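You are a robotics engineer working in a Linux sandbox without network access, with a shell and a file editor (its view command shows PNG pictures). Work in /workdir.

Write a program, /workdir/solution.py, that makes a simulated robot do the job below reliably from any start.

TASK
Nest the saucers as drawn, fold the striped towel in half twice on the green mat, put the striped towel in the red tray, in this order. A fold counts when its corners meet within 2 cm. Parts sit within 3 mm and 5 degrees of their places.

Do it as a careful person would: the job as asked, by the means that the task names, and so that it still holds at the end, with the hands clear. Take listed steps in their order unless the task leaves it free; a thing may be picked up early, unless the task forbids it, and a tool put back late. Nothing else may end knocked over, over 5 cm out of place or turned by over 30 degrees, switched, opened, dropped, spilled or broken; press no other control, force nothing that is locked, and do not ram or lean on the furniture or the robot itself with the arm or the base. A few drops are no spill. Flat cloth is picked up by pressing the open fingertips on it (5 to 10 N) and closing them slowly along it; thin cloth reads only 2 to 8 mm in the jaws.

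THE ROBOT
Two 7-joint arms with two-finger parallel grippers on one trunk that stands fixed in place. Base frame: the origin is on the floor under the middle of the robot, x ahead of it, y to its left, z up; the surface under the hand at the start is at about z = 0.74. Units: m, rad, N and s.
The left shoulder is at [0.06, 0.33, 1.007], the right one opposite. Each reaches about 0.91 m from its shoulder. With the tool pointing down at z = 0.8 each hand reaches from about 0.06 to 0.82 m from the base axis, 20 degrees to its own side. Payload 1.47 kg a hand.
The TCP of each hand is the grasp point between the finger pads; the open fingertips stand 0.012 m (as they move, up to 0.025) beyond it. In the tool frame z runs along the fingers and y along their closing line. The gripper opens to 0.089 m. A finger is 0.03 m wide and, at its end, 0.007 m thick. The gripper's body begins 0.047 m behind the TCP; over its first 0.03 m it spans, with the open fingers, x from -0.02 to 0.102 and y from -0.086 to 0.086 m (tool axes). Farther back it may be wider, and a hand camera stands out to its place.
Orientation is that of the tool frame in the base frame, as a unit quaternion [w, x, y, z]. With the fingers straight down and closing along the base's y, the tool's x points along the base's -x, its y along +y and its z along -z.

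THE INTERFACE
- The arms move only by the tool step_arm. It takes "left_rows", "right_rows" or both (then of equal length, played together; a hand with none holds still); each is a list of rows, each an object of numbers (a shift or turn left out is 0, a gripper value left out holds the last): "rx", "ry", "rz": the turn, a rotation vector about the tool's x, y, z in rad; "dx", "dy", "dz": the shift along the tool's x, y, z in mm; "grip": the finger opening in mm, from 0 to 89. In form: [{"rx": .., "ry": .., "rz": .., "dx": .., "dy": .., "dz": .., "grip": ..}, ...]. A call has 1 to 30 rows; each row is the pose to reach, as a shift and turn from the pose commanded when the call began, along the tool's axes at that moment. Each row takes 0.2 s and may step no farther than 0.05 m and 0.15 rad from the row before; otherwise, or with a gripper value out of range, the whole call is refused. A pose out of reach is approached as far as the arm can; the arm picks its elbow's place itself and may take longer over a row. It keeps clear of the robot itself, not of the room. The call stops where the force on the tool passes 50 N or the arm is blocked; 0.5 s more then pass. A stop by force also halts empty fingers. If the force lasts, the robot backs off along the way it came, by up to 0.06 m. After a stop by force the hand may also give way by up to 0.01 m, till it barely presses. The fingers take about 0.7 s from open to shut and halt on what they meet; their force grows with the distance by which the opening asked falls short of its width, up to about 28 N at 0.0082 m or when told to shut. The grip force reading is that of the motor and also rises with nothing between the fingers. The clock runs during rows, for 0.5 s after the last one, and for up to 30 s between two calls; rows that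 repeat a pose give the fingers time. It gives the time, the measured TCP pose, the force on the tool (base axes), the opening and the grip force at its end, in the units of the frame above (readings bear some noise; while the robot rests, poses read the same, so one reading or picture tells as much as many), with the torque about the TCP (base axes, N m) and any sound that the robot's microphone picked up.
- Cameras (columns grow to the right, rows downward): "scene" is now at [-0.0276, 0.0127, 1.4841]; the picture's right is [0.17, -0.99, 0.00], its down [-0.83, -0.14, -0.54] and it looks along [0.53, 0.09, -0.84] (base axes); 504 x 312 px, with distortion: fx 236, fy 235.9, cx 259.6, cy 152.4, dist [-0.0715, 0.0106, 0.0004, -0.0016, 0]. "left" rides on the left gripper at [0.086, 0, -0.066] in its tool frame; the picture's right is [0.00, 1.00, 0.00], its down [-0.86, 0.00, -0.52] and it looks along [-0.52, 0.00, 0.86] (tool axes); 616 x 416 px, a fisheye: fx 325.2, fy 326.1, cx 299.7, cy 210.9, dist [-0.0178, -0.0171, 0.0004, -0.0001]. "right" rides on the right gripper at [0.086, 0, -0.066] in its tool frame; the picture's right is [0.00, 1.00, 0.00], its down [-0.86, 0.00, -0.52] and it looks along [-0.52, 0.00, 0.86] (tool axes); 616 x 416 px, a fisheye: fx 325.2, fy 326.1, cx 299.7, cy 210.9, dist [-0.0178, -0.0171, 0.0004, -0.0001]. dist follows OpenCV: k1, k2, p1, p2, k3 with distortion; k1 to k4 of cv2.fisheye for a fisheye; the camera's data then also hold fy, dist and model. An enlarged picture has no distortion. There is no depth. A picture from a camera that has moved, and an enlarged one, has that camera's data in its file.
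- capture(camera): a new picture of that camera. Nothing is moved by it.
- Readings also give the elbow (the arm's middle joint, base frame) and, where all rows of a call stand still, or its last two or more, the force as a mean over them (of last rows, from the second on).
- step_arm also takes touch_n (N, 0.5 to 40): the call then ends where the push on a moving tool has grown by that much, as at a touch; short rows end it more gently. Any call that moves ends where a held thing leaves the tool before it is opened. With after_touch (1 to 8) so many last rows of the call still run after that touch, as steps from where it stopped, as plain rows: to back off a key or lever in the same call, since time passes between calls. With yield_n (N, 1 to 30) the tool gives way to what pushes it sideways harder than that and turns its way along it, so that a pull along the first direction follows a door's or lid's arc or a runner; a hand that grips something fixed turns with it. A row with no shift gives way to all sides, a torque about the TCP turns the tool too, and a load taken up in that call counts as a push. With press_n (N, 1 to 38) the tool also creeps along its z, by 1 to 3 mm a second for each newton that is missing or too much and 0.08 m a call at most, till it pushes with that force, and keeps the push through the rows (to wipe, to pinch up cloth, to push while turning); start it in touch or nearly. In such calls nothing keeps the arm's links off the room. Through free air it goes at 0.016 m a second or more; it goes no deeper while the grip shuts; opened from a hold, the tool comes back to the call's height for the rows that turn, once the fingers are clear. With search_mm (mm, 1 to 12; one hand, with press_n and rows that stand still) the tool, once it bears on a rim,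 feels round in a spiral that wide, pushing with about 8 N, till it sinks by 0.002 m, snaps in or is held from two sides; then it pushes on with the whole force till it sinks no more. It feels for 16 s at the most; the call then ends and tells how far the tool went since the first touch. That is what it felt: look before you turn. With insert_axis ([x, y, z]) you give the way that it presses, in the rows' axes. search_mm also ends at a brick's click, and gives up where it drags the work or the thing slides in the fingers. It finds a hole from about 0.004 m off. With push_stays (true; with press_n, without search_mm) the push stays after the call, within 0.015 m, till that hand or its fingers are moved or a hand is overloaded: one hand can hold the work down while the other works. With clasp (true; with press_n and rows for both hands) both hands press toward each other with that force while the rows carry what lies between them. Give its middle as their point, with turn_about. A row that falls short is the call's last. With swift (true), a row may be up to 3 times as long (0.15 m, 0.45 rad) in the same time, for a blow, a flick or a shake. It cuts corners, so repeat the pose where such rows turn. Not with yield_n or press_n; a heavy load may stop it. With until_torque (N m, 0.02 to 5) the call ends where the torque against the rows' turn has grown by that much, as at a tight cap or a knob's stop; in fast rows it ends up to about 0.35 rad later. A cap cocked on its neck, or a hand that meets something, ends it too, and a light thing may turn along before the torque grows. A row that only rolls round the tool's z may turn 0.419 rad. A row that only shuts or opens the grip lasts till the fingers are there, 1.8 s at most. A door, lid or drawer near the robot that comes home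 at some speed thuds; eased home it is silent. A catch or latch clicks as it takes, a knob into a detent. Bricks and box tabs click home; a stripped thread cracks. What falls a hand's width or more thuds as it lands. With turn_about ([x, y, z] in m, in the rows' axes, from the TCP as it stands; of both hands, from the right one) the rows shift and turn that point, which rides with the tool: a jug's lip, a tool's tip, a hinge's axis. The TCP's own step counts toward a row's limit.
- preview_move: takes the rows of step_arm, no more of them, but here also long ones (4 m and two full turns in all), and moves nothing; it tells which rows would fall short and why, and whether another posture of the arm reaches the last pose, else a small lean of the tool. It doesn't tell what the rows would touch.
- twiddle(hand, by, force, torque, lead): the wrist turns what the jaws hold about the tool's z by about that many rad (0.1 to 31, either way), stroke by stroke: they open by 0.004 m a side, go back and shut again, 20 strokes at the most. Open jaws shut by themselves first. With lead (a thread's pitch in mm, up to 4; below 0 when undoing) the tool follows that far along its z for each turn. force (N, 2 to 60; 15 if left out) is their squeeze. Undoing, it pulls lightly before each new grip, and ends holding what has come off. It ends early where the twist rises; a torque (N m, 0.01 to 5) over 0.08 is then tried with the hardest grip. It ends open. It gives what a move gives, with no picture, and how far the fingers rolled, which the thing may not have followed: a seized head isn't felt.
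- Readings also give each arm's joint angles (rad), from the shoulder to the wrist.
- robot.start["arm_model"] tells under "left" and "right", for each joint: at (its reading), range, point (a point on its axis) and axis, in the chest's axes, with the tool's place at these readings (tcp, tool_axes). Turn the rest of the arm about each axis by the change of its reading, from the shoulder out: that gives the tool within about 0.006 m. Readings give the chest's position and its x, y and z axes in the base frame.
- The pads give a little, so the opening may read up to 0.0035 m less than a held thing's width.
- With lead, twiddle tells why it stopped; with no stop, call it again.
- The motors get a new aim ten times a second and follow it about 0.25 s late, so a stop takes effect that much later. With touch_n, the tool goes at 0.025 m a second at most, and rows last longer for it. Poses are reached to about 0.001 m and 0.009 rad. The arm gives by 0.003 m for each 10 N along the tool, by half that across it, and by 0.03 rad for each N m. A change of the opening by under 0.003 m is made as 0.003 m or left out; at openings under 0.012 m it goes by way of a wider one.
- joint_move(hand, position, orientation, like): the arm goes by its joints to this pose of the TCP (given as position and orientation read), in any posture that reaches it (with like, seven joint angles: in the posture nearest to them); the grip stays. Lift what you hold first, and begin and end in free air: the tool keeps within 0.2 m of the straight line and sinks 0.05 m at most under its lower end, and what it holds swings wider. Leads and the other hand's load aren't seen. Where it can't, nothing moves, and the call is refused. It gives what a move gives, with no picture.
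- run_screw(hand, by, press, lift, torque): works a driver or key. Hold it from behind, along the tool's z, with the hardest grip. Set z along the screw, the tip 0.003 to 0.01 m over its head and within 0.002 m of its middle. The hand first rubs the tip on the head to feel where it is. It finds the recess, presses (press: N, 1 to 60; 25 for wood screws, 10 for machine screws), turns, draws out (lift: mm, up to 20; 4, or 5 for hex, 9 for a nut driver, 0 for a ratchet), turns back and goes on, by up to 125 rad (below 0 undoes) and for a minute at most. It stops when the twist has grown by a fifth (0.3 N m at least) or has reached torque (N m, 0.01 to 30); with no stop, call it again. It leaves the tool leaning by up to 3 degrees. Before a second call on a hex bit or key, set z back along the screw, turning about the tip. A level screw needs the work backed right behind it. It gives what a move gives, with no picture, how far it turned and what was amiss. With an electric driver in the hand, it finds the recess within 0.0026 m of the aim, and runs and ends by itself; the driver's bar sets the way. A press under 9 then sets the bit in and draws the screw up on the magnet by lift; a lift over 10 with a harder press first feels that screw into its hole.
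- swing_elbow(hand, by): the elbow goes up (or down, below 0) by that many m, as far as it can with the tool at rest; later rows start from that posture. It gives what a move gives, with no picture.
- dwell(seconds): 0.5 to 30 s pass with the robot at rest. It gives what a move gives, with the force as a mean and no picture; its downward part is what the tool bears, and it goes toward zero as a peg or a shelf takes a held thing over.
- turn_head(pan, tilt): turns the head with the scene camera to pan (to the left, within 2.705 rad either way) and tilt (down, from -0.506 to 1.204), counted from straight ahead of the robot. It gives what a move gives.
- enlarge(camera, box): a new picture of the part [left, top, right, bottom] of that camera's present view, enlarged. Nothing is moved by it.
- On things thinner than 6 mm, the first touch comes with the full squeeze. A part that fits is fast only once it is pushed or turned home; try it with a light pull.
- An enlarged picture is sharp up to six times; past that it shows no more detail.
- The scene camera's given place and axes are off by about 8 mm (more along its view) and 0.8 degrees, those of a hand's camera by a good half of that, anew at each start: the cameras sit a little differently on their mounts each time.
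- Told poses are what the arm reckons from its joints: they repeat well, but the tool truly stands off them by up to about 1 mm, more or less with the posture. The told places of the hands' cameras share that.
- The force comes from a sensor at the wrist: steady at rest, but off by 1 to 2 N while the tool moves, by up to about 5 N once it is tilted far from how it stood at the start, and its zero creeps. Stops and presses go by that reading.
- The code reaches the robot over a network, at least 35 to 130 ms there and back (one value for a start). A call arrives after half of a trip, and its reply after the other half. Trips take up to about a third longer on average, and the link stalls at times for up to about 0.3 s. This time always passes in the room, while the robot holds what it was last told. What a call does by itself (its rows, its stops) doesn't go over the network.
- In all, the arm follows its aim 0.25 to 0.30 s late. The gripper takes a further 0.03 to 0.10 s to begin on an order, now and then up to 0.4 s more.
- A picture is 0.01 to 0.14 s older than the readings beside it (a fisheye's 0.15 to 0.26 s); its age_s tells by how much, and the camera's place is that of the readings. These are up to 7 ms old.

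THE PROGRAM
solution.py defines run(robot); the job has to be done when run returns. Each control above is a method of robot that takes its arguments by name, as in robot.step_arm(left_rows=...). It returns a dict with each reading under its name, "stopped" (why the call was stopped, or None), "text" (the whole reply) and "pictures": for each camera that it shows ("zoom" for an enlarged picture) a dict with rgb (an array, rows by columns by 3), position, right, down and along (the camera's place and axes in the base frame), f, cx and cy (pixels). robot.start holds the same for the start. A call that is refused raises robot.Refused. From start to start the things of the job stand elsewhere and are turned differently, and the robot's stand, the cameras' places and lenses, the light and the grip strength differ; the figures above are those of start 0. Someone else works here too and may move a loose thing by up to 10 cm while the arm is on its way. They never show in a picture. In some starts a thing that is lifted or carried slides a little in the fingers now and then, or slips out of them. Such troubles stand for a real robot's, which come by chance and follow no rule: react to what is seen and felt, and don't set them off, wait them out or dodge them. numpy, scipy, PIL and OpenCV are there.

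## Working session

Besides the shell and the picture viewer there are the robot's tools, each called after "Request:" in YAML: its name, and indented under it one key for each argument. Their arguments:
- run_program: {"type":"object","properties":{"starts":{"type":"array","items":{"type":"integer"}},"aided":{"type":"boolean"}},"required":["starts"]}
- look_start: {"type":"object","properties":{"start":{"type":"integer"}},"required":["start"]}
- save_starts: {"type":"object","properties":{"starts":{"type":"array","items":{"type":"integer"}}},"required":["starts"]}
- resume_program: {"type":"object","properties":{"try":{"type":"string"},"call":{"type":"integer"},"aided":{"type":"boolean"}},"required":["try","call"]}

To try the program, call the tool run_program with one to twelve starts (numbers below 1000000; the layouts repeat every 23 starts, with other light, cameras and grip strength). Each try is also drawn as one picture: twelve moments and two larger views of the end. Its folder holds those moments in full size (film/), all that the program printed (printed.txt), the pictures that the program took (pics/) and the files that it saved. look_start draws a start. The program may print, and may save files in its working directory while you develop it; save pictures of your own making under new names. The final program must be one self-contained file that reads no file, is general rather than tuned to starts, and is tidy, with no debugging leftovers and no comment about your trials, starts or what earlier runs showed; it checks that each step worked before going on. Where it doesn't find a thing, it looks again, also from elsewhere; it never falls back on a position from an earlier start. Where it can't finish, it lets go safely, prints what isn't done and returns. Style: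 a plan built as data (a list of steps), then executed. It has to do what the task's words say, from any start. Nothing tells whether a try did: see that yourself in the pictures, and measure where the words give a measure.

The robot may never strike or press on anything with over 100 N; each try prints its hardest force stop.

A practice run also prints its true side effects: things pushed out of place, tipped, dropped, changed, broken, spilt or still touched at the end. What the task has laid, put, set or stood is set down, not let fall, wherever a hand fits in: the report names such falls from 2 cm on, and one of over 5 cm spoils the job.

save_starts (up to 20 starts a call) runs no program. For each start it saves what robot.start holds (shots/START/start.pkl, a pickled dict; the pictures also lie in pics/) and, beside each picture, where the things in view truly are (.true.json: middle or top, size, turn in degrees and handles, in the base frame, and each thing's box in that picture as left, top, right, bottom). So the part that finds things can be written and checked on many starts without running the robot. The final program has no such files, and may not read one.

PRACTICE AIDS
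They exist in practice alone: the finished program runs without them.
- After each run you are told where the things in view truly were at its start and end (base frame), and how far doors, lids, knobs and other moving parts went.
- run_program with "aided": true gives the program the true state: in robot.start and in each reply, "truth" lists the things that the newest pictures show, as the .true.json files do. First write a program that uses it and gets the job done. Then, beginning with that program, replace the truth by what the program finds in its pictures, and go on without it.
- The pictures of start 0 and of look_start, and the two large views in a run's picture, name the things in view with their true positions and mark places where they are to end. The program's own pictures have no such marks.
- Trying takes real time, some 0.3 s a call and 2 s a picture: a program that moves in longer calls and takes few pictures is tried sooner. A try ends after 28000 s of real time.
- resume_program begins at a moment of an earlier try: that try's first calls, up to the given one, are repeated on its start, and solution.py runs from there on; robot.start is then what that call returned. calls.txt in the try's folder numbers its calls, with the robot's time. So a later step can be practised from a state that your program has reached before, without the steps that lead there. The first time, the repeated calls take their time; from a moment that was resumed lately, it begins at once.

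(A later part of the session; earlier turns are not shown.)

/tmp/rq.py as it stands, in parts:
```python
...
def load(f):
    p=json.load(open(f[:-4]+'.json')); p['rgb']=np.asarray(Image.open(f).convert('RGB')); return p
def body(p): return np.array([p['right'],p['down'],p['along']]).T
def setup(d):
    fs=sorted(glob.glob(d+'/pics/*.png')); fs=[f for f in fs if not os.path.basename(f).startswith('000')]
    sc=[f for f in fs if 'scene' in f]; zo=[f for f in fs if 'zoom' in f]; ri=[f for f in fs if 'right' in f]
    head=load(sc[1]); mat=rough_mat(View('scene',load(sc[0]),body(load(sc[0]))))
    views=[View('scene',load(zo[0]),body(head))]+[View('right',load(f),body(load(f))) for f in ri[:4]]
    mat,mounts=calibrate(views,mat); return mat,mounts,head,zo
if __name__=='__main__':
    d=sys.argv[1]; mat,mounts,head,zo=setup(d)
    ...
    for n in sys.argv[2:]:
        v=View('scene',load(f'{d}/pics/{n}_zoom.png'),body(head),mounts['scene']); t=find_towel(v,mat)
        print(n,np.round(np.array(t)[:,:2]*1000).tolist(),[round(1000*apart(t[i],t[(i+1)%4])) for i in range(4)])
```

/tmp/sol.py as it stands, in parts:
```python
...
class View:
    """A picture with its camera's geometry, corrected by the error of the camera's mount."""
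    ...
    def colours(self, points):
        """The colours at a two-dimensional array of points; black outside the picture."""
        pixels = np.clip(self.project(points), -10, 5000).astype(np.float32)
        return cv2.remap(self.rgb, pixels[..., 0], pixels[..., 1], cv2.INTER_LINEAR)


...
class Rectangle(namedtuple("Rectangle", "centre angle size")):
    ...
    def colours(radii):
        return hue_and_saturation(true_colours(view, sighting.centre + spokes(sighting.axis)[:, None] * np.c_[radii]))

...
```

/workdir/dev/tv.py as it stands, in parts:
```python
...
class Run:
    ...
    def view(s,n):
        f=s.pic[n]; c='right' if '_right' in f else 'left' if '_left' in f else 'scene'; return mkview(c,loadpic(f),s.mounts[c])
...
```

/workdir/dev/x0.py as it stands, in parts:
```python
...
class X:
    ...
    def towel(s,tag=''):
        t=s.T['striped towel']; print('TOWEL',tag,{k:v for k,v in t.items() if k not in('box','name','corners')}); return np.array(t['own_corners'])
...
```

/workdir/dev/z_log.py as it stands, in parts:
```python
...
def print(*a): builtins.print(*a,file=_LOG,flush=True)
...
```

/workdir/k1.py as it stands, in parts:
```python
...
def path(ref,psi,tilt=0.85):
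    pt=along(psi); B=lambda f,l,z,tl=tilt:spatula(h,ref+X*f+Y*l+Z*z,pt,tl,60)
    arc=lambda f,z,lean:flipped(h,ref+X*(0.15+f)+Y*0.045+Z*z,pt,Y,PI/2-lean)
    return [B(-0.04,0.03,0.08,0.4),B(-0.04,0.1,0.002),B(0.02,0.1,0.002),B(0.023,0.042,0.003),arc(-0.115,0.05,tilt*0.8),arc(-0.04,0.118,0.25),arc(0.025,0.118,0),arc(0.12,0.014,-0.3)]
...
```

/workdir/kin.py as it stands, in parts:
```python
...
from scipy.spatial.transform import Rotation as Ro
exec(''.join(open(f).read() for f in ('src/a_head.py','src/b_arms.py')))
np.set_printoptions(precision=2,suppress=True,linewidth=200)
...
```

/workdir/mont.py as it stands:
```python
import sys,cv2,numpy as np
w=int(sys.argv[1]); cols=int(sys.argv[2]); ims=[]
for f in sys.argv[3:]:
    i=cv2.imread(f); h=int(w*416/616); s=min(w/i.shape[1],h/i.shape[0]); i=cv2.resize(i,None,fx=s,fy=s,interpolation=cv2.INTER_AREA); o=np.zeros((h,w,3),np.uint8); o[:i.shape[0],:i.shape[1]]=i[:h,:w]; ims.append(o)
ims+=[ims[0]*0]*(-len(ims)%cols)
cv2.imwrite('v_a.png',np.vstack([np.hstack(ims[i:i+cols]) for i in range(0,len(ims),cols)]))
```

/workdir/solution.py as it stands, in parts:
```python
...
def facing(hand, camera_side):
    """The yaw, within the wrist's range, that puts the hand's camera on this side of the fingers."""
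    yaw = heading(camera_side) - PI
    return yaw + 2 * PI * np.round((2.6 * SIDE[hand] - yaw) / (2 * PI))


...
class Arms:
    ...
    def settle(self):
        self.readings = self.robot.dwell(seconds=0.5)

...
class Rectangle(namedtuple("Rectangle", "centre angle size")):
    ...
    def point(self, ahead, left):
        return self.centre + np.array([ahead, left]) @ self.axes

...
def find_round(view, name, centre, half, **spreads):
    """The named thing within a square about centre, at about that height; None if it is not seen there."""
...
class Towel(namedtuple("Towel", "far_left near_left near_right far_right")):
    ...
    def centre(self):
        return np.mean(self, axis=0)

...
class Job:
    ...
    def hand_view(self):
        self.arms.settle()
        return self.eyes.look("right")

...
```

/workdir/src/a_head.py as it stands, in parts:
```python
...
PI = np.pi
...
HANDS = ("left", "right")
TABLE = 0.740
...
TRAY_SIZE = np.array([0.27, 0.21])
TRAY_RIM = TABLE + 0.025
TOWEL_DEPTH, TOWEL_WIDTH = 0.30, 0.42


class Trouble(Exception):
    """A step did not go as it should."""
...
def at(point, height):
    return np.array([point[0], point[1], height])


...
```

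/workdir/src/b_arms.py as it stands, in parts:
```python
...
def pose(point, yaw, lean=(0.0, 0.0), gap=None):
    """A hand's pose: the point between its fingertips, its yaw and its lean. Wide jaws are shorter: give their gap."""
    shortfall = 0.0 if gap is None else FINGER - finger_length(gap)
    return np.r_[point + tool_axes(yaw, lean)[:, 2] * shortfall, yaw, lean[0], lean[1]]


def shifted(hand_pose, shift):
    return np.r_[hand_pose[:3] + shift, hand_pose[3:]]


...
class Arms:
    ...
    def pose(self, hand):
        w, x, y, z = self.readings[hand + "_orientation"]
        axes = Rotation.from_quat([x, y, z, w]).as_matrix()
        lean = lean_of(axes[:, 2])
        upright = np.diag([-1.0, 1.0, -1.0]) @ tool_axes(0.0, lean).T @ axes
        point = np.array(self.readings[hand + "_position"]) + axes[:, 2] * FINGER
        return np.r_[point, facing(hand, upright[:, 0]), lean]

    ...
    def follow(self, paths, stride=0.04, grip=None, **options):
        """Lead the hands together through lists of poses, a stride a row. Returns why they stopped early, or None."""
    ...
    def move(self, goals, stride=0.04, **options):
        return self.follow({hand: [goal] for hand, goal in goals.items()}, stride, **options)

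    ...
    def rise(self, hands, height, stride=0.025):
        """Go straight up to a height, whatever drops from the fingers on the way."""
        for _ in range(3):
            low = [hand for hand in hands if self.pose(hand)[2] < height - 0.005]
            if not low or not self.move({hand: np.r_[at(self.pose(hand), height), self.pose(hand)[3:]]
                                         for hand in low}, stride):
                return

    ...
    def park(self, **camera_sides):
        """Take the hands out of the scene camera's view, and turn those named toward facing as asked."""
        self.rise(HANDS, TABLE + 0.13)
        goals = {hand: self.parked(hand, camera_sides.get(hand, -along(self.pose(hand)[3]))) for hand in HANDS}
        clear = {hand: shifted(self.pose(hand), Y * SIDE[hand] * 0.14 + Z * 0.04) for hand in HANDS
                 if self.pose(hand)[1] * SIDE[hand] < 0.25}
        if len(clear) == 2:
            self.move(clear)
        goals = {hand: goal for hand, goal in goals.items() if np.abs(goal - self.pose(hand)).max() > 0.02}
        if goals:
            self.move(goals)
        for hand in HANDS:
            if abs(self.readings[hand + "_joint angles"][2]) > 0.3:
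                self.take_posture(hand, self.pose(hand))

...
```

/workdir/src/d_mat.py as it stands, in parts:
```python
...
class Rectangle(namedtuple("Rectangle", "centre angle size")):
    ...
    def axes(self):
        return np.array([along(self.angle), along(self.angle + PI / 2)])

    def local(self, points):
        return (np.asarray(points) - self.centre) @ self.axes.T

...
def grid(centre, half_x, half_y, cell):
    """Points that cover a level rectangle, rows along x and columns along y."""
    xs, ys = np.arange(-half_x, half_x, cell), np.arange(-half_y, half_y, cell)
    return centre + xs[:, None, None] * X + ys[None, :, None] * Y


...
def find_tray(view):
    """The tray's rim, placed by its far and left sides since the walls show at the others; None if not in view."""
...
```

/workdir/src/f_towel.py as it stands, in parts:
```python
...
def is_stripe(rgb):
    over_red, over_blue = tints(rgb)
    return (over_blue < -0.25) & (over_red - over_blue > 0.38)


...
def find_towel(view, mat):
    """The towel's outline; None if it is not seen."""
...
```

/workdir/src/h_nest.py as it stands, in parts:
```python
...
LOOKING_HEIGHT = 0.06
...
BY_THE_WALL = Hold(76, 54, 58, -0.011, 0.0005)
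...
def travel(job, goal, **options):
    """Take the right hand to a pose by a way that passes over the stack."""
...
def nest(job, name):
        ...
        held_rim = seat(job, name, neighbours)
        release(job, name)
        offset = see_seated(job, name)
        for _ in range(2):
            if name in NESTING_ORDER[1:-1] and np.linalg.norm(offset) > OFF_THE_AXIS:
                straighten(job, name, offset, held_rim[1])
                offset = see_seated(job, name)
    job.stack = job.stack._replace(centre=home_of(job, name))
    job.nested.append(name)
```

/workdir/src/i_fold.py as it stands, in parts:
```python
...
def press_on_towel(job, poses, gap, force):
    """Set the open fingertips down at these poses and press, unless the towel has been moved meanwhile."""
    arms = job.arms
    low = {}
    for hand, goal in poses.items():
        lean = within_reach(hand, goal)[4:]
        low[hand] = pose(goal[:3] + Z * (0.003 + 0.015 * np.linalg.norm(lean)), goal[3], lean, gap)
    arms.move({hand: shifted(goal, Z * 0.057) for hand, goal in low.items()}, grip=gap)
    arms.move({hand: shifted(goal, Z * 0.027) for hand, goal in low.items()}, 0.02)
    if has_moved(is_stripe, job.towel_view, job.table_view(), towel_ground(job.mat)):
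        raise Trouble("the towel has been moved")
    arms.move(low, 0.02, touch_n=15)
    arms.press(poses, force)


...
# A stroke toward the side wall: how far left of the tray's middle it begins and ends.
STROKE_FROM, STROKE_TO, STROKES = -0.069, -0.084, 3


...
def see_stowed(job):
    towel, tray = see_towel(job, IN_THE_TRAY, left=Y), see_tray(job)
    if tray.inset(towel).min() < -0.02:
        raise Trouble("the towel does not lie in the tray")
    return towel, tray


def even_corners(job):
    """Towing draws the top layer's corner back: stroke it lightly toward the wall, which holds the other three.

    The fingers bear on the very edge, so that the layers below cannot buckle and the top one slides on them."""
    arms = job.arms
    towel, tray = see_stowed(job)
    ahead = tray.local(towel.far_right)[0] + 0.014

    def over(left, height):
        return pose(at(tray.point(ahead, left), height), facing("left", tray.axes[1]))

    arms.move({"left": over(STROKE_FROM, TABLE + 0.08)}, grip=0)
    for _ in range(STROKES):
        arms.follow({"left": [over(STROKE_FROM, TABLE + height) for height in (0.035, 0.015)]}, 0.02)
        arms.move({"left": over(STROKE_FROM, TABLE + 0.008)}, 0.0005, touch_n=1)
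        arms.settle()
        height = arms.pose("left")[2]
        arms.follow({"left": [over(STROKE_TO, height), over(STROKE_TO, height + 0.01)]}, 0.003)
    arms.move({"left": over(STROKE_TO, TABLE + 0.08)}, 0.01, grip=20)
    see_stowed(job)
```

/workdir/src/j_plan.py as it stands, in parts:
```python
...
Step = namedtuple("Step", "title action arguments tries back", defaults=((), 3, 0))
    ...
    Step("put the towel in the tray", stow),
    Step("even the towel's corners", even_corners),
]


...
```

View /workdir/runs/206_start1023/film.png

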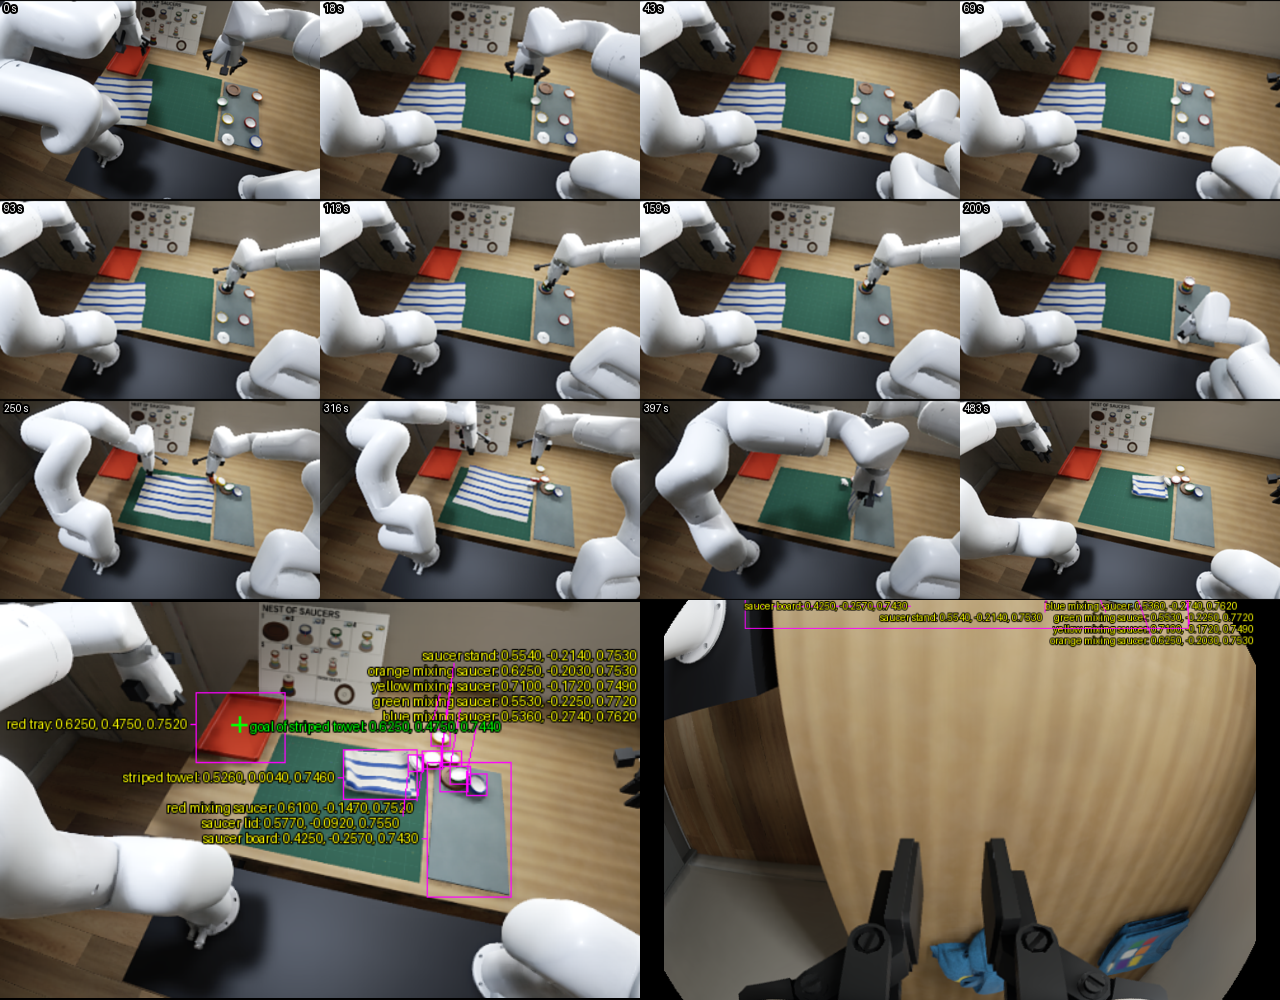

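```bash
cd /workdir; d=runs/206_start1023; z=$(ls $d/pics | grep zoom.png | tail -n +8); echo $z; python3 mont.py 320 4 $(for f in $z; do echo $d/pics/$f; done | head -16); python3 /tmp/rq.py $d $(echo $z | sed 's/_zoom.png//g' | cut -d' ' -f1-8); sed -n 165,235p $d/calls.txt | tr '\n' ';'; ls $d/film
```

```text
190_zoom.png 193_zoom.png 201_zoom.png 213_zoom.png 217_zoom.png 224_zoom.png 228_zoom.png 238_zoom.png 240_zoom.png 243_zoom.png 251_zoom.png 254_zoom.png 262_zoom.png 264_zoom.png 267_zoom.png 275_zoom.png 278_zoom.png 286_zoom.png 287_zoom.png 290_zoom.png 309_zoom.png 310_zoom.png 313_zoom.png 330_zoom.png 340_zoom.png 342_zoom.png 343_zoom.png
{'mat': [0.4242, 0.1006, 0.74], 'ang': 0.0011, 'mounts': {'right': [0.00064, 0.00213, -0.00262, -0.0018, -0.00014, 0.00281], 'scene': [-0.00224, -0.00129, 0.00317, 0.00282, -0.01017, 0.00528]}}
190 [[434.0, 604.0], [162.0, 523.0], [209.0, 207.0], [506.0, 269.0]] [284, 320, 303, 343]
193 [[434.0, 604.0], [181.0, 534.0], [211.0, 208.0], [479.0, 259.0]] [263, 327, 273, 349]
201 [[573.0, 287.0], [303.0, 282.0], [317.0, -130.0], [624.0, -125.0]] [270, 412, 307, 416]
213 [[573.0, 287.0], [303.0, 282.0], [316.0, -130.0], [637.0, -114.0]] [270, 412, 321, 406]
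217 [[626.0, 315.0], [303.0, 282.0], [317.0, -130.0], [622.0, -114.0]] [325, 412, 306, 430]
224 [[652.0, 280.0], [387.0, 327.0], [319.0, -91.0], [603.0, -131.0]] [269, 423, 287, 413]
228 [[607.0, 351.0], [434.0, 371.0], [319.0, -90.0], [671.0, -107.0]] [174, 476, 353, 463]
238 [[624.0, 283.0], [320.0, 286.0], [319.0, -129.0], [610.0, -125.0]] [304, 415, 291, 408]
165 232.0 s step_arm;166 233.7 s step_arm;167 236.7 s step_arm;168 239.1 s step_arm;169 241.7 s step_arm;170 244.7 s step_arm;171 244.8 s enlarge;172 248.9 s step_arm;173 250.0 s step_arm;174 251.2 s step_arm;175 252.4 s step_arm;176 253.4 s step_arm;177 255.4 s step_arm;178 256.7 s step_arm;179 258.1 s step_arm;180 260.5 s step_arm;181 261.4 s step_arm;182 261.4 s enlarge;183 265.6 s step_arm;184 266.7 s step_arm;185 266.8 s enlarge;186 269.3 s step_arm;187 270.9 s step_arm;188 272.6 s step_arm;189 273.8 s step_arm;190 276.4 s step_arm;191 279.4 s step_arm;192 279.5 s enlarge;193 282.8 s step_arm;194 283.8 s step_arm;195 283.9 s enlarge;196 285.6 s step_arm;197 287.3 s step_arm;198 289.0 s step_arm;199 290.0 s step_arm;200 291.9 s step_arm;201 295.9 s step_arm;202 297.1 s joint_move;203 298.8 s joint_move;204 298.9 s enlarge;205 302.2 s step_arm;206 302.3 s enlarge;207 306.4 s step_arm;208 307.5 s step_arm;209 307.6 s enlarge;210 309.4 s step_arm;211 311.0 s step_arm;212 312.2 s step_arm;213 313.3 s step_arm;214 315.9 s step_arm;215 319.7 s step_arm;216 319.8 s enlarge;217 323.7 s step_arm;218 325.5 s step_arm;219 325.7 s enlarge;220 327.4 s step_arm;221 329.1 s step_arm;222 330.3 s step_arm;223 331.1 s step_arm;224 332.9 s step_arm;225 336.9 s step_arm;226 337.0 s enlarge;227 341.2 s step_arm;228 341.2 s enlarge;229 344.7 s step_arm;230 345.7 s step_arm;231 345.8 s enlarge;232 347.5 s step_arm;233 349.2 s step_arm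;234 350.4 s step_arm;235 351.4 s step_arm;00_0s.png
01_18s.png
02_43s.png
03_69s.png
04_93s.png
05_118s.png
06_159s.png
07_200s.png
08_250s.png
09_316s.png
10_397s.png
11_483s.png
```

View /workdir/v_a.png

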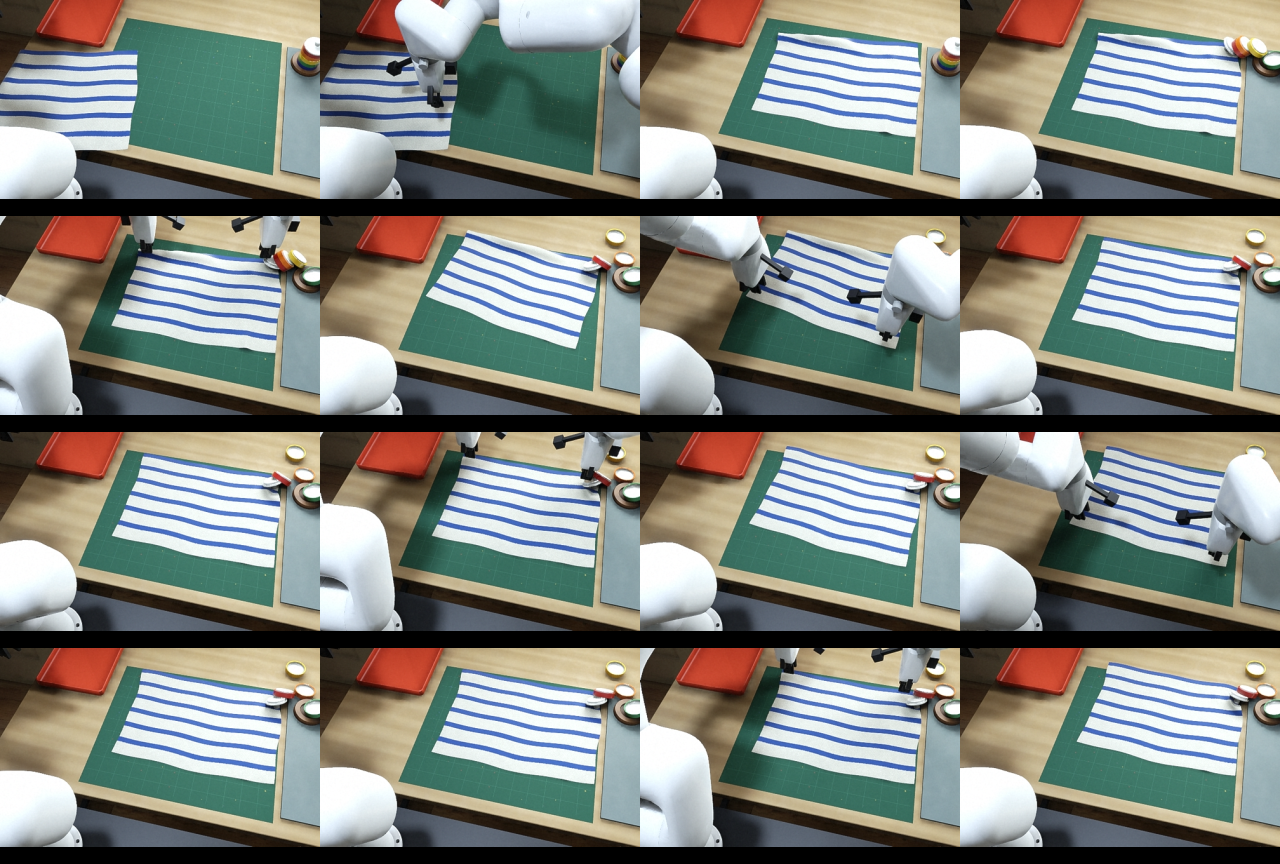

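```bash
cd /workdir; python3 - <<'E'
def edit(p,pairs):
    s=open(p).read()
    for a,b in pairs:
        assert s.count(a)==1,a
        s=s.replace(a,b)
    open(p,'w').write(s)
edit('src/i_fold.py',[
('''    arms.move({hand: shifted(goal, Z * 0.057) for hand, goal in low.items()}, grip=gap)
''','''    arms.follow({hand: [np.r_[at(goal, OVER_THE_STACK), goal[3:]], shifted(goal, Z * 0.057)]
                 for hand, goal in low.items()}, grip=gap)
''')])
edit('src/a_head.py',[('TRAY_RIM = TABLE + 0.025\n','TRAY_RIM = TABLE + 0.025\nOVER_THE_STACK = TABLE + 0.14\n')])
edit('src/b_arms.py',[('self.rise(HANDS, TABLE + 0.13)','self.rise(HANDS, OVER_THE_STACK)')])
edit('src/h_nest.py',[('''    job.nested.append(name)
''','''    job.nested.append(name)


def check_stack(job):
    """Look that the lid still sits at the height of the whole stack."""
    top = job.stack.centre
    travel(job, pose(top + Z * LOOKING_HEIGHT, -PI / 2), grip=BY_THE_WALL.wide)
    seen = find_round(job.hand_view(), "lid", top, 0.15, axis=job.stack.axis)
    job.arms.park()
    if seen is None or abs(seen.centre[2] - top[2]) > 0.005:
        raise Trouble("the saucers are no longer nested")
''')])
edit('src/j_plan.py',[('''even_corners),
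''','''even_corners),
    Step("see that the saucers are still nested", check_stack, tries=2),
''')])
E
cat src/*.py > solution.py; cp solution.py dev/clean_v5.py; python3 -m py_compile solution.py && echo ok; awk 'length>120' solution.py; diff dev/clean_v4.py solution.py
```

```text
ok
21a22
> OVER_THE_STACK = TABLE + 0.14
223c224
<         self.rise(HANDS, TABLE + 0.13)
---
>         self.rise(HANDS, OVER_THE_STACK)
1027a1029,1038
> def check_stack(job):
>     """Look that the lid still sits at the height of the whole stack."""
>     top = job.stack.centre
>     travel(job, pose(top + Z * LOOKING_HEIGHT, -PI / 2), grip=BY_THE_WALL.wide)
>     seen = find_round(job.hand_view(), "lid", top, 0.15, axis=job.stack.axis)
>     job.arms.park()
>     if seen is None or abs(seen.centre[2] - top[2]) > 0.005:
>         raise Trouble("the saucers are no longer nested")
> 
> 
1048c1059,1060
<     arms.move({hand: shifted(goal, Z * 0.057) for hand, goal in low.items()}, grip=gap)
---
>     arms.follow({hand: [np.r_[at(goal, OVER_THE_STACK), goal[3:]], shifted(goal, Z * 0.057)]
>                  for hand, goal in low.items()}, grip=gap)
1384a1397
>     Step("see that the saucers are still nested", check_stack, tries=2),
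```

Request:
run_program:
  starts: [1046,1027,1028,1029,1036]

```text
start 1046: the program ran to its end; ended at 518 s after 322 calls; force stops 0; side effects: none; picture: runs/207_start1046/film.png
truly, at the start (base frame, m): blue mixing saucer middle [0.276, -0.332, 0.755], turned -94.0 degrees; green mixing saucer middle [0.455, -0.152, 0.755], turned -150.0 degrees; yellow mixing saucer middle [0.358, -0.188, 0.755], turned -46.0 degrees; orange mixing saucer middle [0.546, -0.342, 0.755], turned 48.0 degrees; red mixing saucer middle [0.369, -0.303, 0.755], turned -90.0 degrees; saucer lid middle [0.252, -0.2, 0.76], turned 147.0 degrees; striped towel middle [0.317, 0.437, 0.736], its own corners [[0.423, 0.619, 0.666], [0.179, 0.618, 0.678], [0.212, 0.207, 0.742], [0.505, 0.269, 0.744]], 92% lying open; green mat top [0.425, 0.1, 0.74], turned -90.0 degrees; linen tray top [0.625, 0.475, 0.744], turned -90.0 degrees; saucer stand middle [0.555, -0.207, 0.753], turned -90.0 degrees; red tray middle [0.625, 0.475, 0.752], turned -90.0 degrees; saucer board middle [0.425, -0.255, 0.743], turned -90.0 degrees
truly, at the end (base frame, m): blue mixing saucer middle [0.554, -0.204, 0.764], turned -4.0 degrees; green mixing saucer middle [0.554, -0.205, 0.778], turned 7.0 degrees; yellow mixing saucer middle [0.554, -0.205, 0.791], turned -46.0 degrees; orange mixing saucer middle [0.554, -0.206, 0.805], turned 168.0 degrees; red mixing saucer middle [0.554, -0.206, 0.818], turned -90.0 degrees; saucer lid middle [0.553, -0.205, 0.835], turned -160.0 degrees; striped towel middle [0.61, 0.446, 0.749], its own corners [[0.507, 0.374, 0.745], [0.512, 0.381, 0.75], [0.512, 0.374, 0.748], [0.508, 0.375, 0.747]], 26% lying open; green mat top [0.425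, 0.1, 0.74], turned -90.0 degrees; linen tray top [0.625, 0.475, 0.744], turned -90.0 degrees; red tray middle [0.625, 0.475, 0.752], turned -90.0 degrees; saucer board middle [0.425, -0.255, 0.743], turned -90.0 degrees; saucer stand middle [0.555, -0.205, 0.753], turned -90.0 degrees
nest the green part: the green part is not in the fingers
Done.

start 1027: the program ran to its end; ended at 550 s after 350 calls; force stops 0; side effects: none; picture: runs/207_start1027/film.png
truly, at the start (base frame, m): blue mixing saucer middle [0.28, -0.353, 0.755], turned -90.0 degrees; green mixing saucer middle [0.458, -0.257, 0.755], turned -90.0 degrees; yellow mixing saucer middle [0.352, -0.147, 0.749], turned 42.0 degrees; orange mixing saucer middle [0.46, -0.387, 0.755], turned 145.0 degrees; red mixing saucer middle [0.363, -0.389, 0.755], turned -152.0 degrees; saucer lid middle [0.229, -0.264, 0.759], turned 40.0 degrees; striped towel middle [0.315, 0.424, 0.729], its own corners [[0.485, 0.562, 0.659], [0.187, 0.557, 0.635], [0.176, 0.24, 0.701], [0.448, 0.217, 0.744]], 80% lying open; green mat top [0.425, 0.05, 0.74], turned -90.0 degrees; linen tray top [0.625, 0.425, 0.744], turned -90.0 degrees; saucer stand middle [0.555, -0.257, 0.753], turned -90.0 degrees; red tray middle [0.625, 0.425, 0.752], turned -90.0 degrees; saucer board middle [0.425, -0.305, 0.743], turned -90.0 degrees; saucer leaflet middle [0.879, 0.215, 0.873], turned -90.0 degrees
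truly, at the end (base frame, m): blue mixing saucer middle [0.556, -0.253, 0.764], turned 4.0 degrees; green mixing saucer middle [0.555, -0.253, 0.778], turned 33.0 degrees; yellow mixing saucer middle [0.555, -0.253, 0.791], turned 39.0 degrees; orange mixing saucer middle [0.556, -0.253, 0.805], turned 168.0 degrees; red mixing saucer middle [0.555, -0.254, 0.818], turned -149.0 degrees; saucer lid middle [0.555, -0.254, 0.835], turned 42.0 degrees; striped towel middle [0.62, 0.398, 0.749], its own corners [[0.518, 0.325, 0.745], [0.527, 0.33, 0.753], [0.526, 0.324, 0.749], [0.517, 0.326, 0.748]], 26% lying open; green mat top [0.425, 0.05, 0.74], turned -90.0 degrees; linen tray top [0.625, 0.425, 0.744], turned -90.0 degrees; saucer board middle [0.425, -0.305, 0.743], turned -90.0 degrees; red tray middle [0.625, 0.425, 0.752], turned -90.0 degrees; saucer stand middle [0.555, -0.253, 0.753], turned -90.0 degrees
nest the green part: the green part is not in the fingers
nest the red part: the red part is not in the fingers
Done.

start 1028: the program ran to its end; ended at 470 s after 311 calls; force stops 0; side effects: none; picture: runs/207_start1028/film.png
truly, at the start (base frame, m): blue mixing saucer middle [0.305, -0.49, 0.755], turned -27.0 degrees; green mixing saucer middle [0.493, -0.38, 0.755], turned -82.0 degrees; yellow mixing saucer middle [0.419, -0.407, 0.755], turned -90.0 degrees; orange mixing saucer middle [0.572, -0.557, 0.755], turned -55.0 degrees; red mixing saucer middle [0.409, -0.552, 0.755], turned -114.0 degrees; saucer lid middle [0.277, -0.36, 0.758], turned -167.0 degrees; striped towel middle [0.35, 0.249, 0.733], its own corners [[0.508, 0.409, 0.679], [0.214, 0.419, 0.673], [0.23, 0.05, 0.696], [0.495, 0.044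, 0.744]], 83% lying open; green mat top [0.475, -0.1, 0.74], turned -90.0 degrees; linen tray top [0.675, 0.275, 0.744], turned -90.0 degrees; saucer board middle [0.475, -0.455, 0.743], turned -90.0 degrees
truly, at the end (base frame, m): blue mixing saucer middle [0.605, -0.408, 0.764], turned -26.0 degrees; green mixing saucer middle [0.605, -0.407, 0.778], turned -64.0 degrees; yellow mixing saucer middle [0.605, -0.407, 0.791], turned -90.0 degrees; orange mixing saucer middle [0.604, -0.407, 0.805], turned -45.0 degrees; red mixing saucer middle [0.604, -0.407, 0.818], turned -113.0 degrees; saucer lid middle [0.604, -0.408, 0.835], turned -167.0 degrees; striped towel middle [0.656, 0.242, 0.749], its own corners [[0.56, 0.167, 0.745], [0.567, 0.167, 0.751], [0.56, 0.164, 0.747], [0.553, 0.17, 0.748]], 27% lying open; green mat top [0.475, -0.1, 0.74], turned -90.0 degrees; linen tray top [0.673, 0.269, 0.744], turned -88.0 degrees; saucer board middle [0.475, -0.455, 0.743], turned -90.0 degrees; saucer stand middle [0.605, -0.407, 0.753], turned -90.0 degrees; red tray middle [0.673, 0.269, 0.752], turned -88.0 degrees
truly, parts that move: light switch rocker turns from -7 (shut) to 7 (open) degrees: 7 at the start, 7 to 7 on the way, 7 at the end
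Done.

start 1029: the program ran to its end; ended at 471 s after 299 calls; force stops 0; side effects: none; picture: runs/207_start1029/film.png
truly, at the start (base frame, m): blue mixing saucer middle [0.28, -0.403, 0.755], turned -90.0 degrees; green mixing saucer middle [0.458, -0.307, 0.755], turned -90.0 degrees; yellow mixing saucer middle [0.366, -0.242, 0.753], turned -146.0 degrees; orange mixing saucer middle [0.463, -0.42, 0.755], turned 5.0 degrees; red mixing saucer middle [0.376, -0.452, 0.755], turned 60.0 degrees; saucer lid middle [0.362, -0.362, 0.76], turned 24.0 degrees; striped towel middle [0.354, 0.364, 0.735], its own corners [[0.532, 0.511, 0.691], [0.234, 0.506, 0.646], [0.187, 0.18, 0.742], [0.485, 0.152, 0.744]], 84% lying open; green mat top [0.425, 0.0, 0.74], turned -90.0 degrees; linen tray top [0.625, 0.375, 0.744], turned -90.0 degrees; saucer stand middle [0.555, -0.307, 0.753], turned -90.0 degrees; saucer board middle [0.425, -0.355, 0.743], turned -90.0 degrees; red tray middle [0.625, 0.375, 0.752], turned -90.0 degrees
truly, at the end (base frame, m): blue mixing saucer middle [0.555, -0.307, 0.764], turned 17.0 degrees; green mixing saucer middle [0.555, -0.308, 0.778], turned -145.0 degrees; yellow mixing saucer middle [0.555, -0.307, 0.791], turned -146.0 degrees; orange mixing saucer middle [0.555, -0.307, 0.805], turned 120.0 degrees; red mixing saucer middle [0.555, -0.307, 0.818], turned 60.0 degrees; saucer lid middle [0.554, -0.308, 0.835], turned 24.0 degrees; striped towel middle [0.611, 0.343, 0.749], its own corners [[0.516, 0.27, 0.745], [0.516, 0.274, 0.753], [0.517, 0.27, 0.766], [0.512, 0.27, 0.747]], 27% lying open; green mat top [0.425, 0.0, 0.74], turned -90.0 degrees; linen tray top [0.624, 0.373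, 0.744], turned -89.0 degrees; saucer board middle [0.425, -0.355, 0.743], turned -90.0 degrees; saucer stand middle [0.555, -0.307, 0.753], turned -90.0 degrees; red tray middle [0.624, 0.373, 0.752], turned -89.0 degrees
Done.

start 1036: the program ran to its end; ended at 499 s after 328 calls; force stops 0; side effects: none; picture: runs/207_start1036/film.png
truly, at the start (base frame, m): blue mixing saucer middle [0.231, -0.316, 0.753], turned -13.0 degrees; green mixing saucer middle [0.455, -0.285, 0.755], turned 105.0 degrees; yellow mixing saucer middle [0.34, -0.238, 0.755], turned 95.0 degrees; orange mixing saucer middle [0.46, -0.416, 0.753], turned -90.0 degrees; red mixing saucer middle [0.369, -0.353, 0.755], turned -90.0 degrees; saucer lid middle [0.236, -0.207, 0.76], turned 65.0 degrees; striped towel middle [0.358, 0.366, 0.742], its own corners [[0.52, 0.554, 0.735], [0.222, 0.567, 0.712], [0.204, 0.164, 0.742], [0.504, 0.158, 0.744]], 98% lying open; green mat top [0.425, 0.05, 0.74], turned -90.0 degrees; linen tray top [0.625, 0.425, 0.744], turned -90.0 degrees; saucer stand middle [0.555, -0.257, 0.753], turned -90.0 degrees; saucer board middle [0.425, -0.305, 0.743], turned -90.0 degrees
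truly, at the end (base frame, m): blue mixing saucer middle [0.557, -0.257, 0.764], turned -12.0 degrees; green mixing saucer middle [0.556, -0.257, 0.778], turned 41.0 degrees; yellow mixing saucer middle [0.556, -0.257, 0.791], turned 95.0 degrees; orange mixing saucer middle [0.555, -0.257, 0.805], turned -90.0 degrees; red mixing saucer middle [0.555, -0.257, 0.818], turned -90.0 degrees; saucer lid middle [0.555, -0.258, 0.835], turned 64.0 degrees; striped towel middle [0.613, 0.387, 0.75], its own corners [[0.516, 0.314, 0.745], [0.52, 0.315, 0.761], [0.523, 0.314, 0.747], [0.514, 0.316, 0.748]], 26% lying open; green mat top [0.425, 0.05, 0.74], turned -90.0 degrees; linen tray top [0.624, 0.419, 0.744], turned -88.0 degrees; saucer board middle [0.425, -0.305, 0.743], turned -90.0 degrees; red tray middle [0.624, 0.419, 0.752], turned -88.0 degrees; saucer stand middle [0.556, -0.257, 0.753], turned -90.0 degrees
Done.
```

```bash
cd /workdir; cat > /tmp/tr.py <<'E'
import sys
sys.path.insert(0,'/tmp')
from rq import *
rows=[]
for d in sys.argv[1:]:
    mat,mounts,head,zo=setup(d)
    ims=[]; line=d[-4:]
    for k in (-9,-6,-5,-2,-1):
        v=View('scene',load(zo[k]),body(head),mounts['scene']); t=find_tray(v)
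        if k in(-5,-1): line+=f" | {os.path.basename(zo[k])[:3]} tray {np.round(t.centre[:2]*1000,1)} {np.degrees(t.angle):.1f}"
        if k==-5: T=t
    for k in (-6,-2):
        v=View('scene',load(zo[k]),body(head),mounts['scene']); tw=find_towel(v,mat)
        line+=f"\n     towel {np.round(T.local(np.array(tw))*1000).astype(int).tolist()}"
        p=grid(at(T.centre,TABLE+0.008),0.16,0.135,0.001)[::-1,::-1]
        ims.append(v.colours(p).astype(np.uint8))
    print(line); rows.append(np.vstack(ims))
Image.fromarray(np.hstack(rows)).save('/workdir/v_b.png')
E
OMP_NUM_THREADS=1 python3 /tmp/tr.py runs/207_start1029 runs/207_start1036 runs/207_start1028 runs/204_start1030 runs/207_start1046; tail -32 runs/207_start1029/calls.txt | tr '\n' ';'; echo; tail -32 runs/207_start1046/calls.txt | tr '\n' ';'
```

```text
1029 | 316 tray [623. 373.] 0.0 | 337 tray [623.7 371.9] 1.0
     towel [[111, -90], [117, 52], [-110, 49], [-105, -90]]
     towel [[110, -90], [110, 53], [-114, 36], [-105, -94]]
1036 | 347 tray [626. 427.] 0.0 | 369 tray [625.5 419.3] 1.9
     towel [[112, -85], [93, 47], [-106, 45], [-102, -89]]
     towel [[111, -91], [106, 46], [-116, 23], [-98, -101]]
1028 | 328 tray [671. 277.] 0.0 | 350 tray [671.2 270.5] 2.2
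     towel [[109, -93], [116, 49], [-105, 55], [-109, -94]]
     towel [[109, -96], [107, 47], [-114, 31], [-107, -105]]
1030 | 329 tray [779. 472.] 0.0 | 350 tray [776.8 464.7] 1.5
     towel [[132, -76], [129, 69], [-100, 43], [-77, -86]]
     towel [[128, -86], [128, 59], [-103, 32], [-78, -97]]
1046 | 340 tray [620. 478.] 0.0 | 361 tray [620. 478.] 0.0
     towel [[108, -91], [117, 51], [-107, 52], [-109, -91]]
     towel [[106, -90], [113, 54], [-113, 45], [-108, -92]]
268 421.3 s step_arm;269 422.3 s step_arm;270 423.7 s step_arm;271 425.7 s step_arm;272 426.9 s step_arm;273 431.2 s step_arm;274 431.2 s enlarge;275 431.4 s enlarge;276 431.5 s enlarge;277 431.7 s enlarge;278 434.0 s step_arm;279 435.6 s step_arm;280 438.8 s step_arm;281 439.9 s dwell;282 442.5 s step_arm;283 443.9 s step_arm;284 447.1 s step_arm;285 448.2 s dwell;286 450.6 s step_arm;287 452.1 s step_arm;288 455.2 s step_arm;289 456.3 s dwell;290 458.9 s step_arm;291 460.8 s step_arm;292 462.0 s step_arm;293 464.9 s step_arm;294 464.9 s enlarge;295 465.1 s enlarge;296 468.1 s step_arm;297 469.2 s dwell;298 469.3 s capture;299 471.4 s step_arm;
291 467.6 s step_arm;292 468.7 s step_arm;293 469.9 s step_arm;294 471.5 s step_arm;295 472.8 s step_arm;296 477.0 s step_arm;297 477.1 s enlarge;298 477.2 s enlarge;299 477.3 s enlarge;300 477.4 s enlarge;301 479.3 s step_arm;302 480.9 s step_arm;303 484.1 s step_arm;304 485.2 s dwell;305 487.6 s step_arm;306 489.0 s step_arm;307 492.3 s step_arm;308 493.3 s dwell;309 496.0 s step_arm;310 497.4 s step_arm;311 500.8 s step_arm;312 501.9 s dwell;313 504.5 s step_arm;314 506.5 s step_arm;315 507.8 s step_arm;316 510.2 s step_arm;317 510.3 s enlarge;318 510.4 s enlarge;319 514.0 s step_arm;320 515.1 s dwell;321 515.1 s capture;322 517.8 s step_arm;
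```

View /workdir/v_b.png

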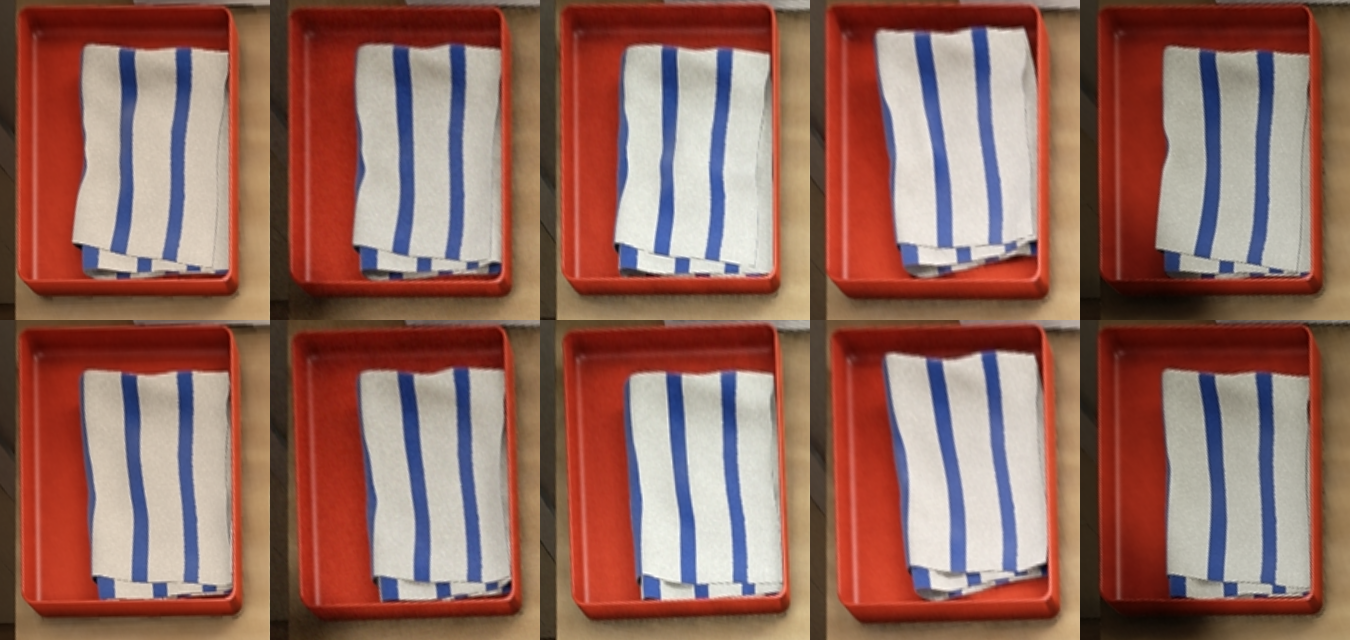

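```bash
cd /workdir; cat > /tmp/tr2.py <<'E'
import sys
sys.path.insert(0,'/tmp')
from rq import *
from multiprocessing import Pool
def stripe_from_wall(view, tray, towel):
    lefts = np.arange(-0.085, -0.02, 0.001)
    near = tray.local(towel.far_right)[0]
    points = at(tray.centre, TABLE + 0.01) + (near + np.arange(0.03, 0.05, 0.002))[:, None, None] * tray.axes[0] + lefts[:, None] * tray.axes[1]
    stripe = lefts[is_stripe(view.colours(points)).mean(0) > 0.5]
    if len(stripe) == 0: return -1,0
    first = stripe[stripe < stripe[0] + 0.02]
    return round(1000*(first.mean() + TRAY_SIZE[1] / 2),1), len(first)
def go(d):
  try:
    mat,mounts,head,zo=setup(d); line=d[5:]
    for k in ((-2,) if d[5:8]=='201' else (-6,-2)):
        T=find_tray(View('scene',load(zo[k+1]),body(head),mounts['scene']))
        v=View('scene',load(zo[k]),body(head),mounts['scene']); tw=find_towel(v,mat)
        line+=f"  {stripe_from_wall(v,T,tw)}"
    return line
  except Exception as e: return d+' '+repr(e)
if __name__=='__main__':
    with Pool(2) as p:
        for o in p.map(go,sys.argv[1:]): print(o)
E
time OMP_NUM_THREADS=1 python3 /tmp/tr2.py runs/201_* runs/203_* runs/204_* runs/207_*
```

```text
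201_start6  (np.float64(56.5), 12)
203_start1012  (np.float64(62.5), 12)  (np.float64(51.5), 12)
203_start1013  (np.float64(62.5), 12)  (np.float64(48.5), 12)
203_start1014  (np.float64(56.5), 12)  (np.float64(49.5), 12)
203_start1015  (np.float64(55.5), 12)  (np.float64(48.5), 12)
203_start1016  (np.float64(56.5), 12)  (np.float64(49.5), 12)
203_start1017  (np.float64(60.5), 14)  (np.float64(49.0), 13)
204_start1018  (np.float64(61.0), 13)  (np.float64(50.0), 13)
204_start1019  (np.float64(57.0), 13)  (np.float64(50.0), 13)
204_start1020  (np.float64(62.0), 13)  (np.float64(48.0), 13)
204_start1021  (np.float64(59.0), 11)  (np.float64(49.5), 12)
204_start1022  (np.float64(57.5), 14)  (np.float64(51.0), 13)
204_start1030  (np.float64(54.0), 11)  (np.float64(49.0), 11)
207_start1027  (np.float64(59.0), 13)  (np.float64(53.5), 12)
207_start1028  (np.float64(62.0), 13)  (np.float64(48.5), 12)
207_start1029  (np.float64(63.5), 12)  (np.float64(50.0), 11)
207_start1036  (np.float64(51.5), 12)  (np.float64(45.5), 12)
207_start1046  (np.float64(58.5), 12)  (np.float64(49.0), 13)
real	0m5.241s
user	0m8.887s
sys	0m0.459s
```

```bash
cd /workdir; python3 - <<'E'
p='src/i_fold.py'; s=open(p).read()
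a='''STROKE_FROM, STROKE_TO, STROKES = -0.069, -0.084, 3
'''
assert s.count(a)==1
s=s.replace(a,'''STROKE_FROM, STROKE_TO, STROKES = -0.069, -0.084, 4

# The top layer lies at the wall if the middle of its first stripe is nearer than this to the tray's side.
EVEN_STRIPE = 0.0545
''')
i=s.index('def even_corners(job):')
s=s[:i]+'''def top_layer_lags(view, tray, corners):
    """Whether the top layer falls short of the side wall next to its corners, which lie so far along the tray."""
    aheads, lefts = corners + np.arange(0.03, 0.05, 0.002), np.arange(-0.085, -0.02, 0.001)
    points = at(tray.centre, TABLE + 0.01) + aheads[:, None, None] * tray.axes[0] + lefts[:, None] * tray.axes[1]
    stripes = lefts[is_stripe(view.colours(points)).mean(0) > 0.5] + TRAY_SIZE[1] / 2
    return len(stripes) == 0 or stripes[stripes < stripes[0] + 0.02].mean() > EVEN_STRIPE


def stroke(arms, tray, corners):
    """The fingers bear on the very edge, so that the layers below cannot buckle and the top one slides on them."""
    def over(left, height):
        return pose(at(tray.point(corners + 0.014, left), height), facing("left", tray.axes[1]))

    arms.move({"left": over(STROKE_FROM, TABLE + 0.08)}, grip=0)
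    arms.follow({"left": [over(STROKE_FROM, TABLE + height) for height in (0.035, 0.015)]}, 0.02)
    arms.move({"left": over(STROKE_FROM, TABLE + 0.008)}, 0.0005, touch_n=1)
    arms.settle()
    height = arms.pose("left")[2]
    arms.follow({"left": [over(STROKE_TO, height), over(STROKE_TO, height + 0.01)]}, 0.003)
    arms.move({"left": over(STROKE_TO, TABLE + 0.08)}, 0.01, grip=20)


def even_corners(job):
    """Towing draws the top layer's corner back: stroke it lightly to the wall, which holds the other three."""
    for strokes in range(STROKES + 1):
        towel, tray = see_stowed(job)
        corners = tray.local(towel.far_right)[0]
        if not top_layer_lags(job.towel_view, tray, corners):
            return
        if strokes < STROKES:
            stroke(job.arms, tray, corners)
    raise Trouble("the top layer's corner does not reach the others")
'''
open(p,'w').write(s)
p='src/j_plan.py'; s=open(p).read()
a='''even_corners),'''
assert s.count(a)==1
open(p,'w').write(s.replace(a,'even_corners, tries=1),'))
E
cat src/*.py > solution.py; cp solution.py dev/clean_v6.py; python3 -m py_compile solution.py && echo ok; awk 'length>120' solution.py; grep -n -B4 -A3 "the plan$" solution.py
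cat > /tmp/t6.py <<'E'
import sys
sys.path.insert(0,'/tmp')
from rq import *
import clean_v6 as V
for d in ('runs/207_start1029','runs/207_start1036'):
    mat,mounts,head,zo=setup(d)
    for k in (-6,-2):
        T=find_tray(View('scene',load(zo[k+1]),body(head),mounts['scene']))
        v=View('scene',load(zo[k]),body(head),mounts['scene']); tw=find_towel(v,mat)
        print(d,k,V.top_layer_lags(v,T,T.local(tw.far_right)[0]))
E
python3 /tmp/t6.py
```

```text
ok
1393-            return
1394-        if strokes < STROKES:
1395-            stroke(job.arms, tray, corners)
1396-    raise Trouble("the top layer's corner does not reach the others")
1397:# ---------------------------------------------------------------------------------------------- the plan
1398-
1399-# A step that fails is tried again, so many times in all, from the step that lies so many places back.
1400-Step = namedtuple("Step", "title action arguments tries back", defaults=((), 3, 0))
runs/207_start1029 -6 True
runs/207_start1029 -2 False
runs/207_start1036 -6 False
runs/207_start1036 -2 False
```

```bash
cd /workdir; printf '\n\n' >> src/i_fold.py; cat src/*.py > solution.py; cp solution.py dev/clean_v6.py; python3 -m py_compile solution.py && echo ok
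```

```text
ok
```

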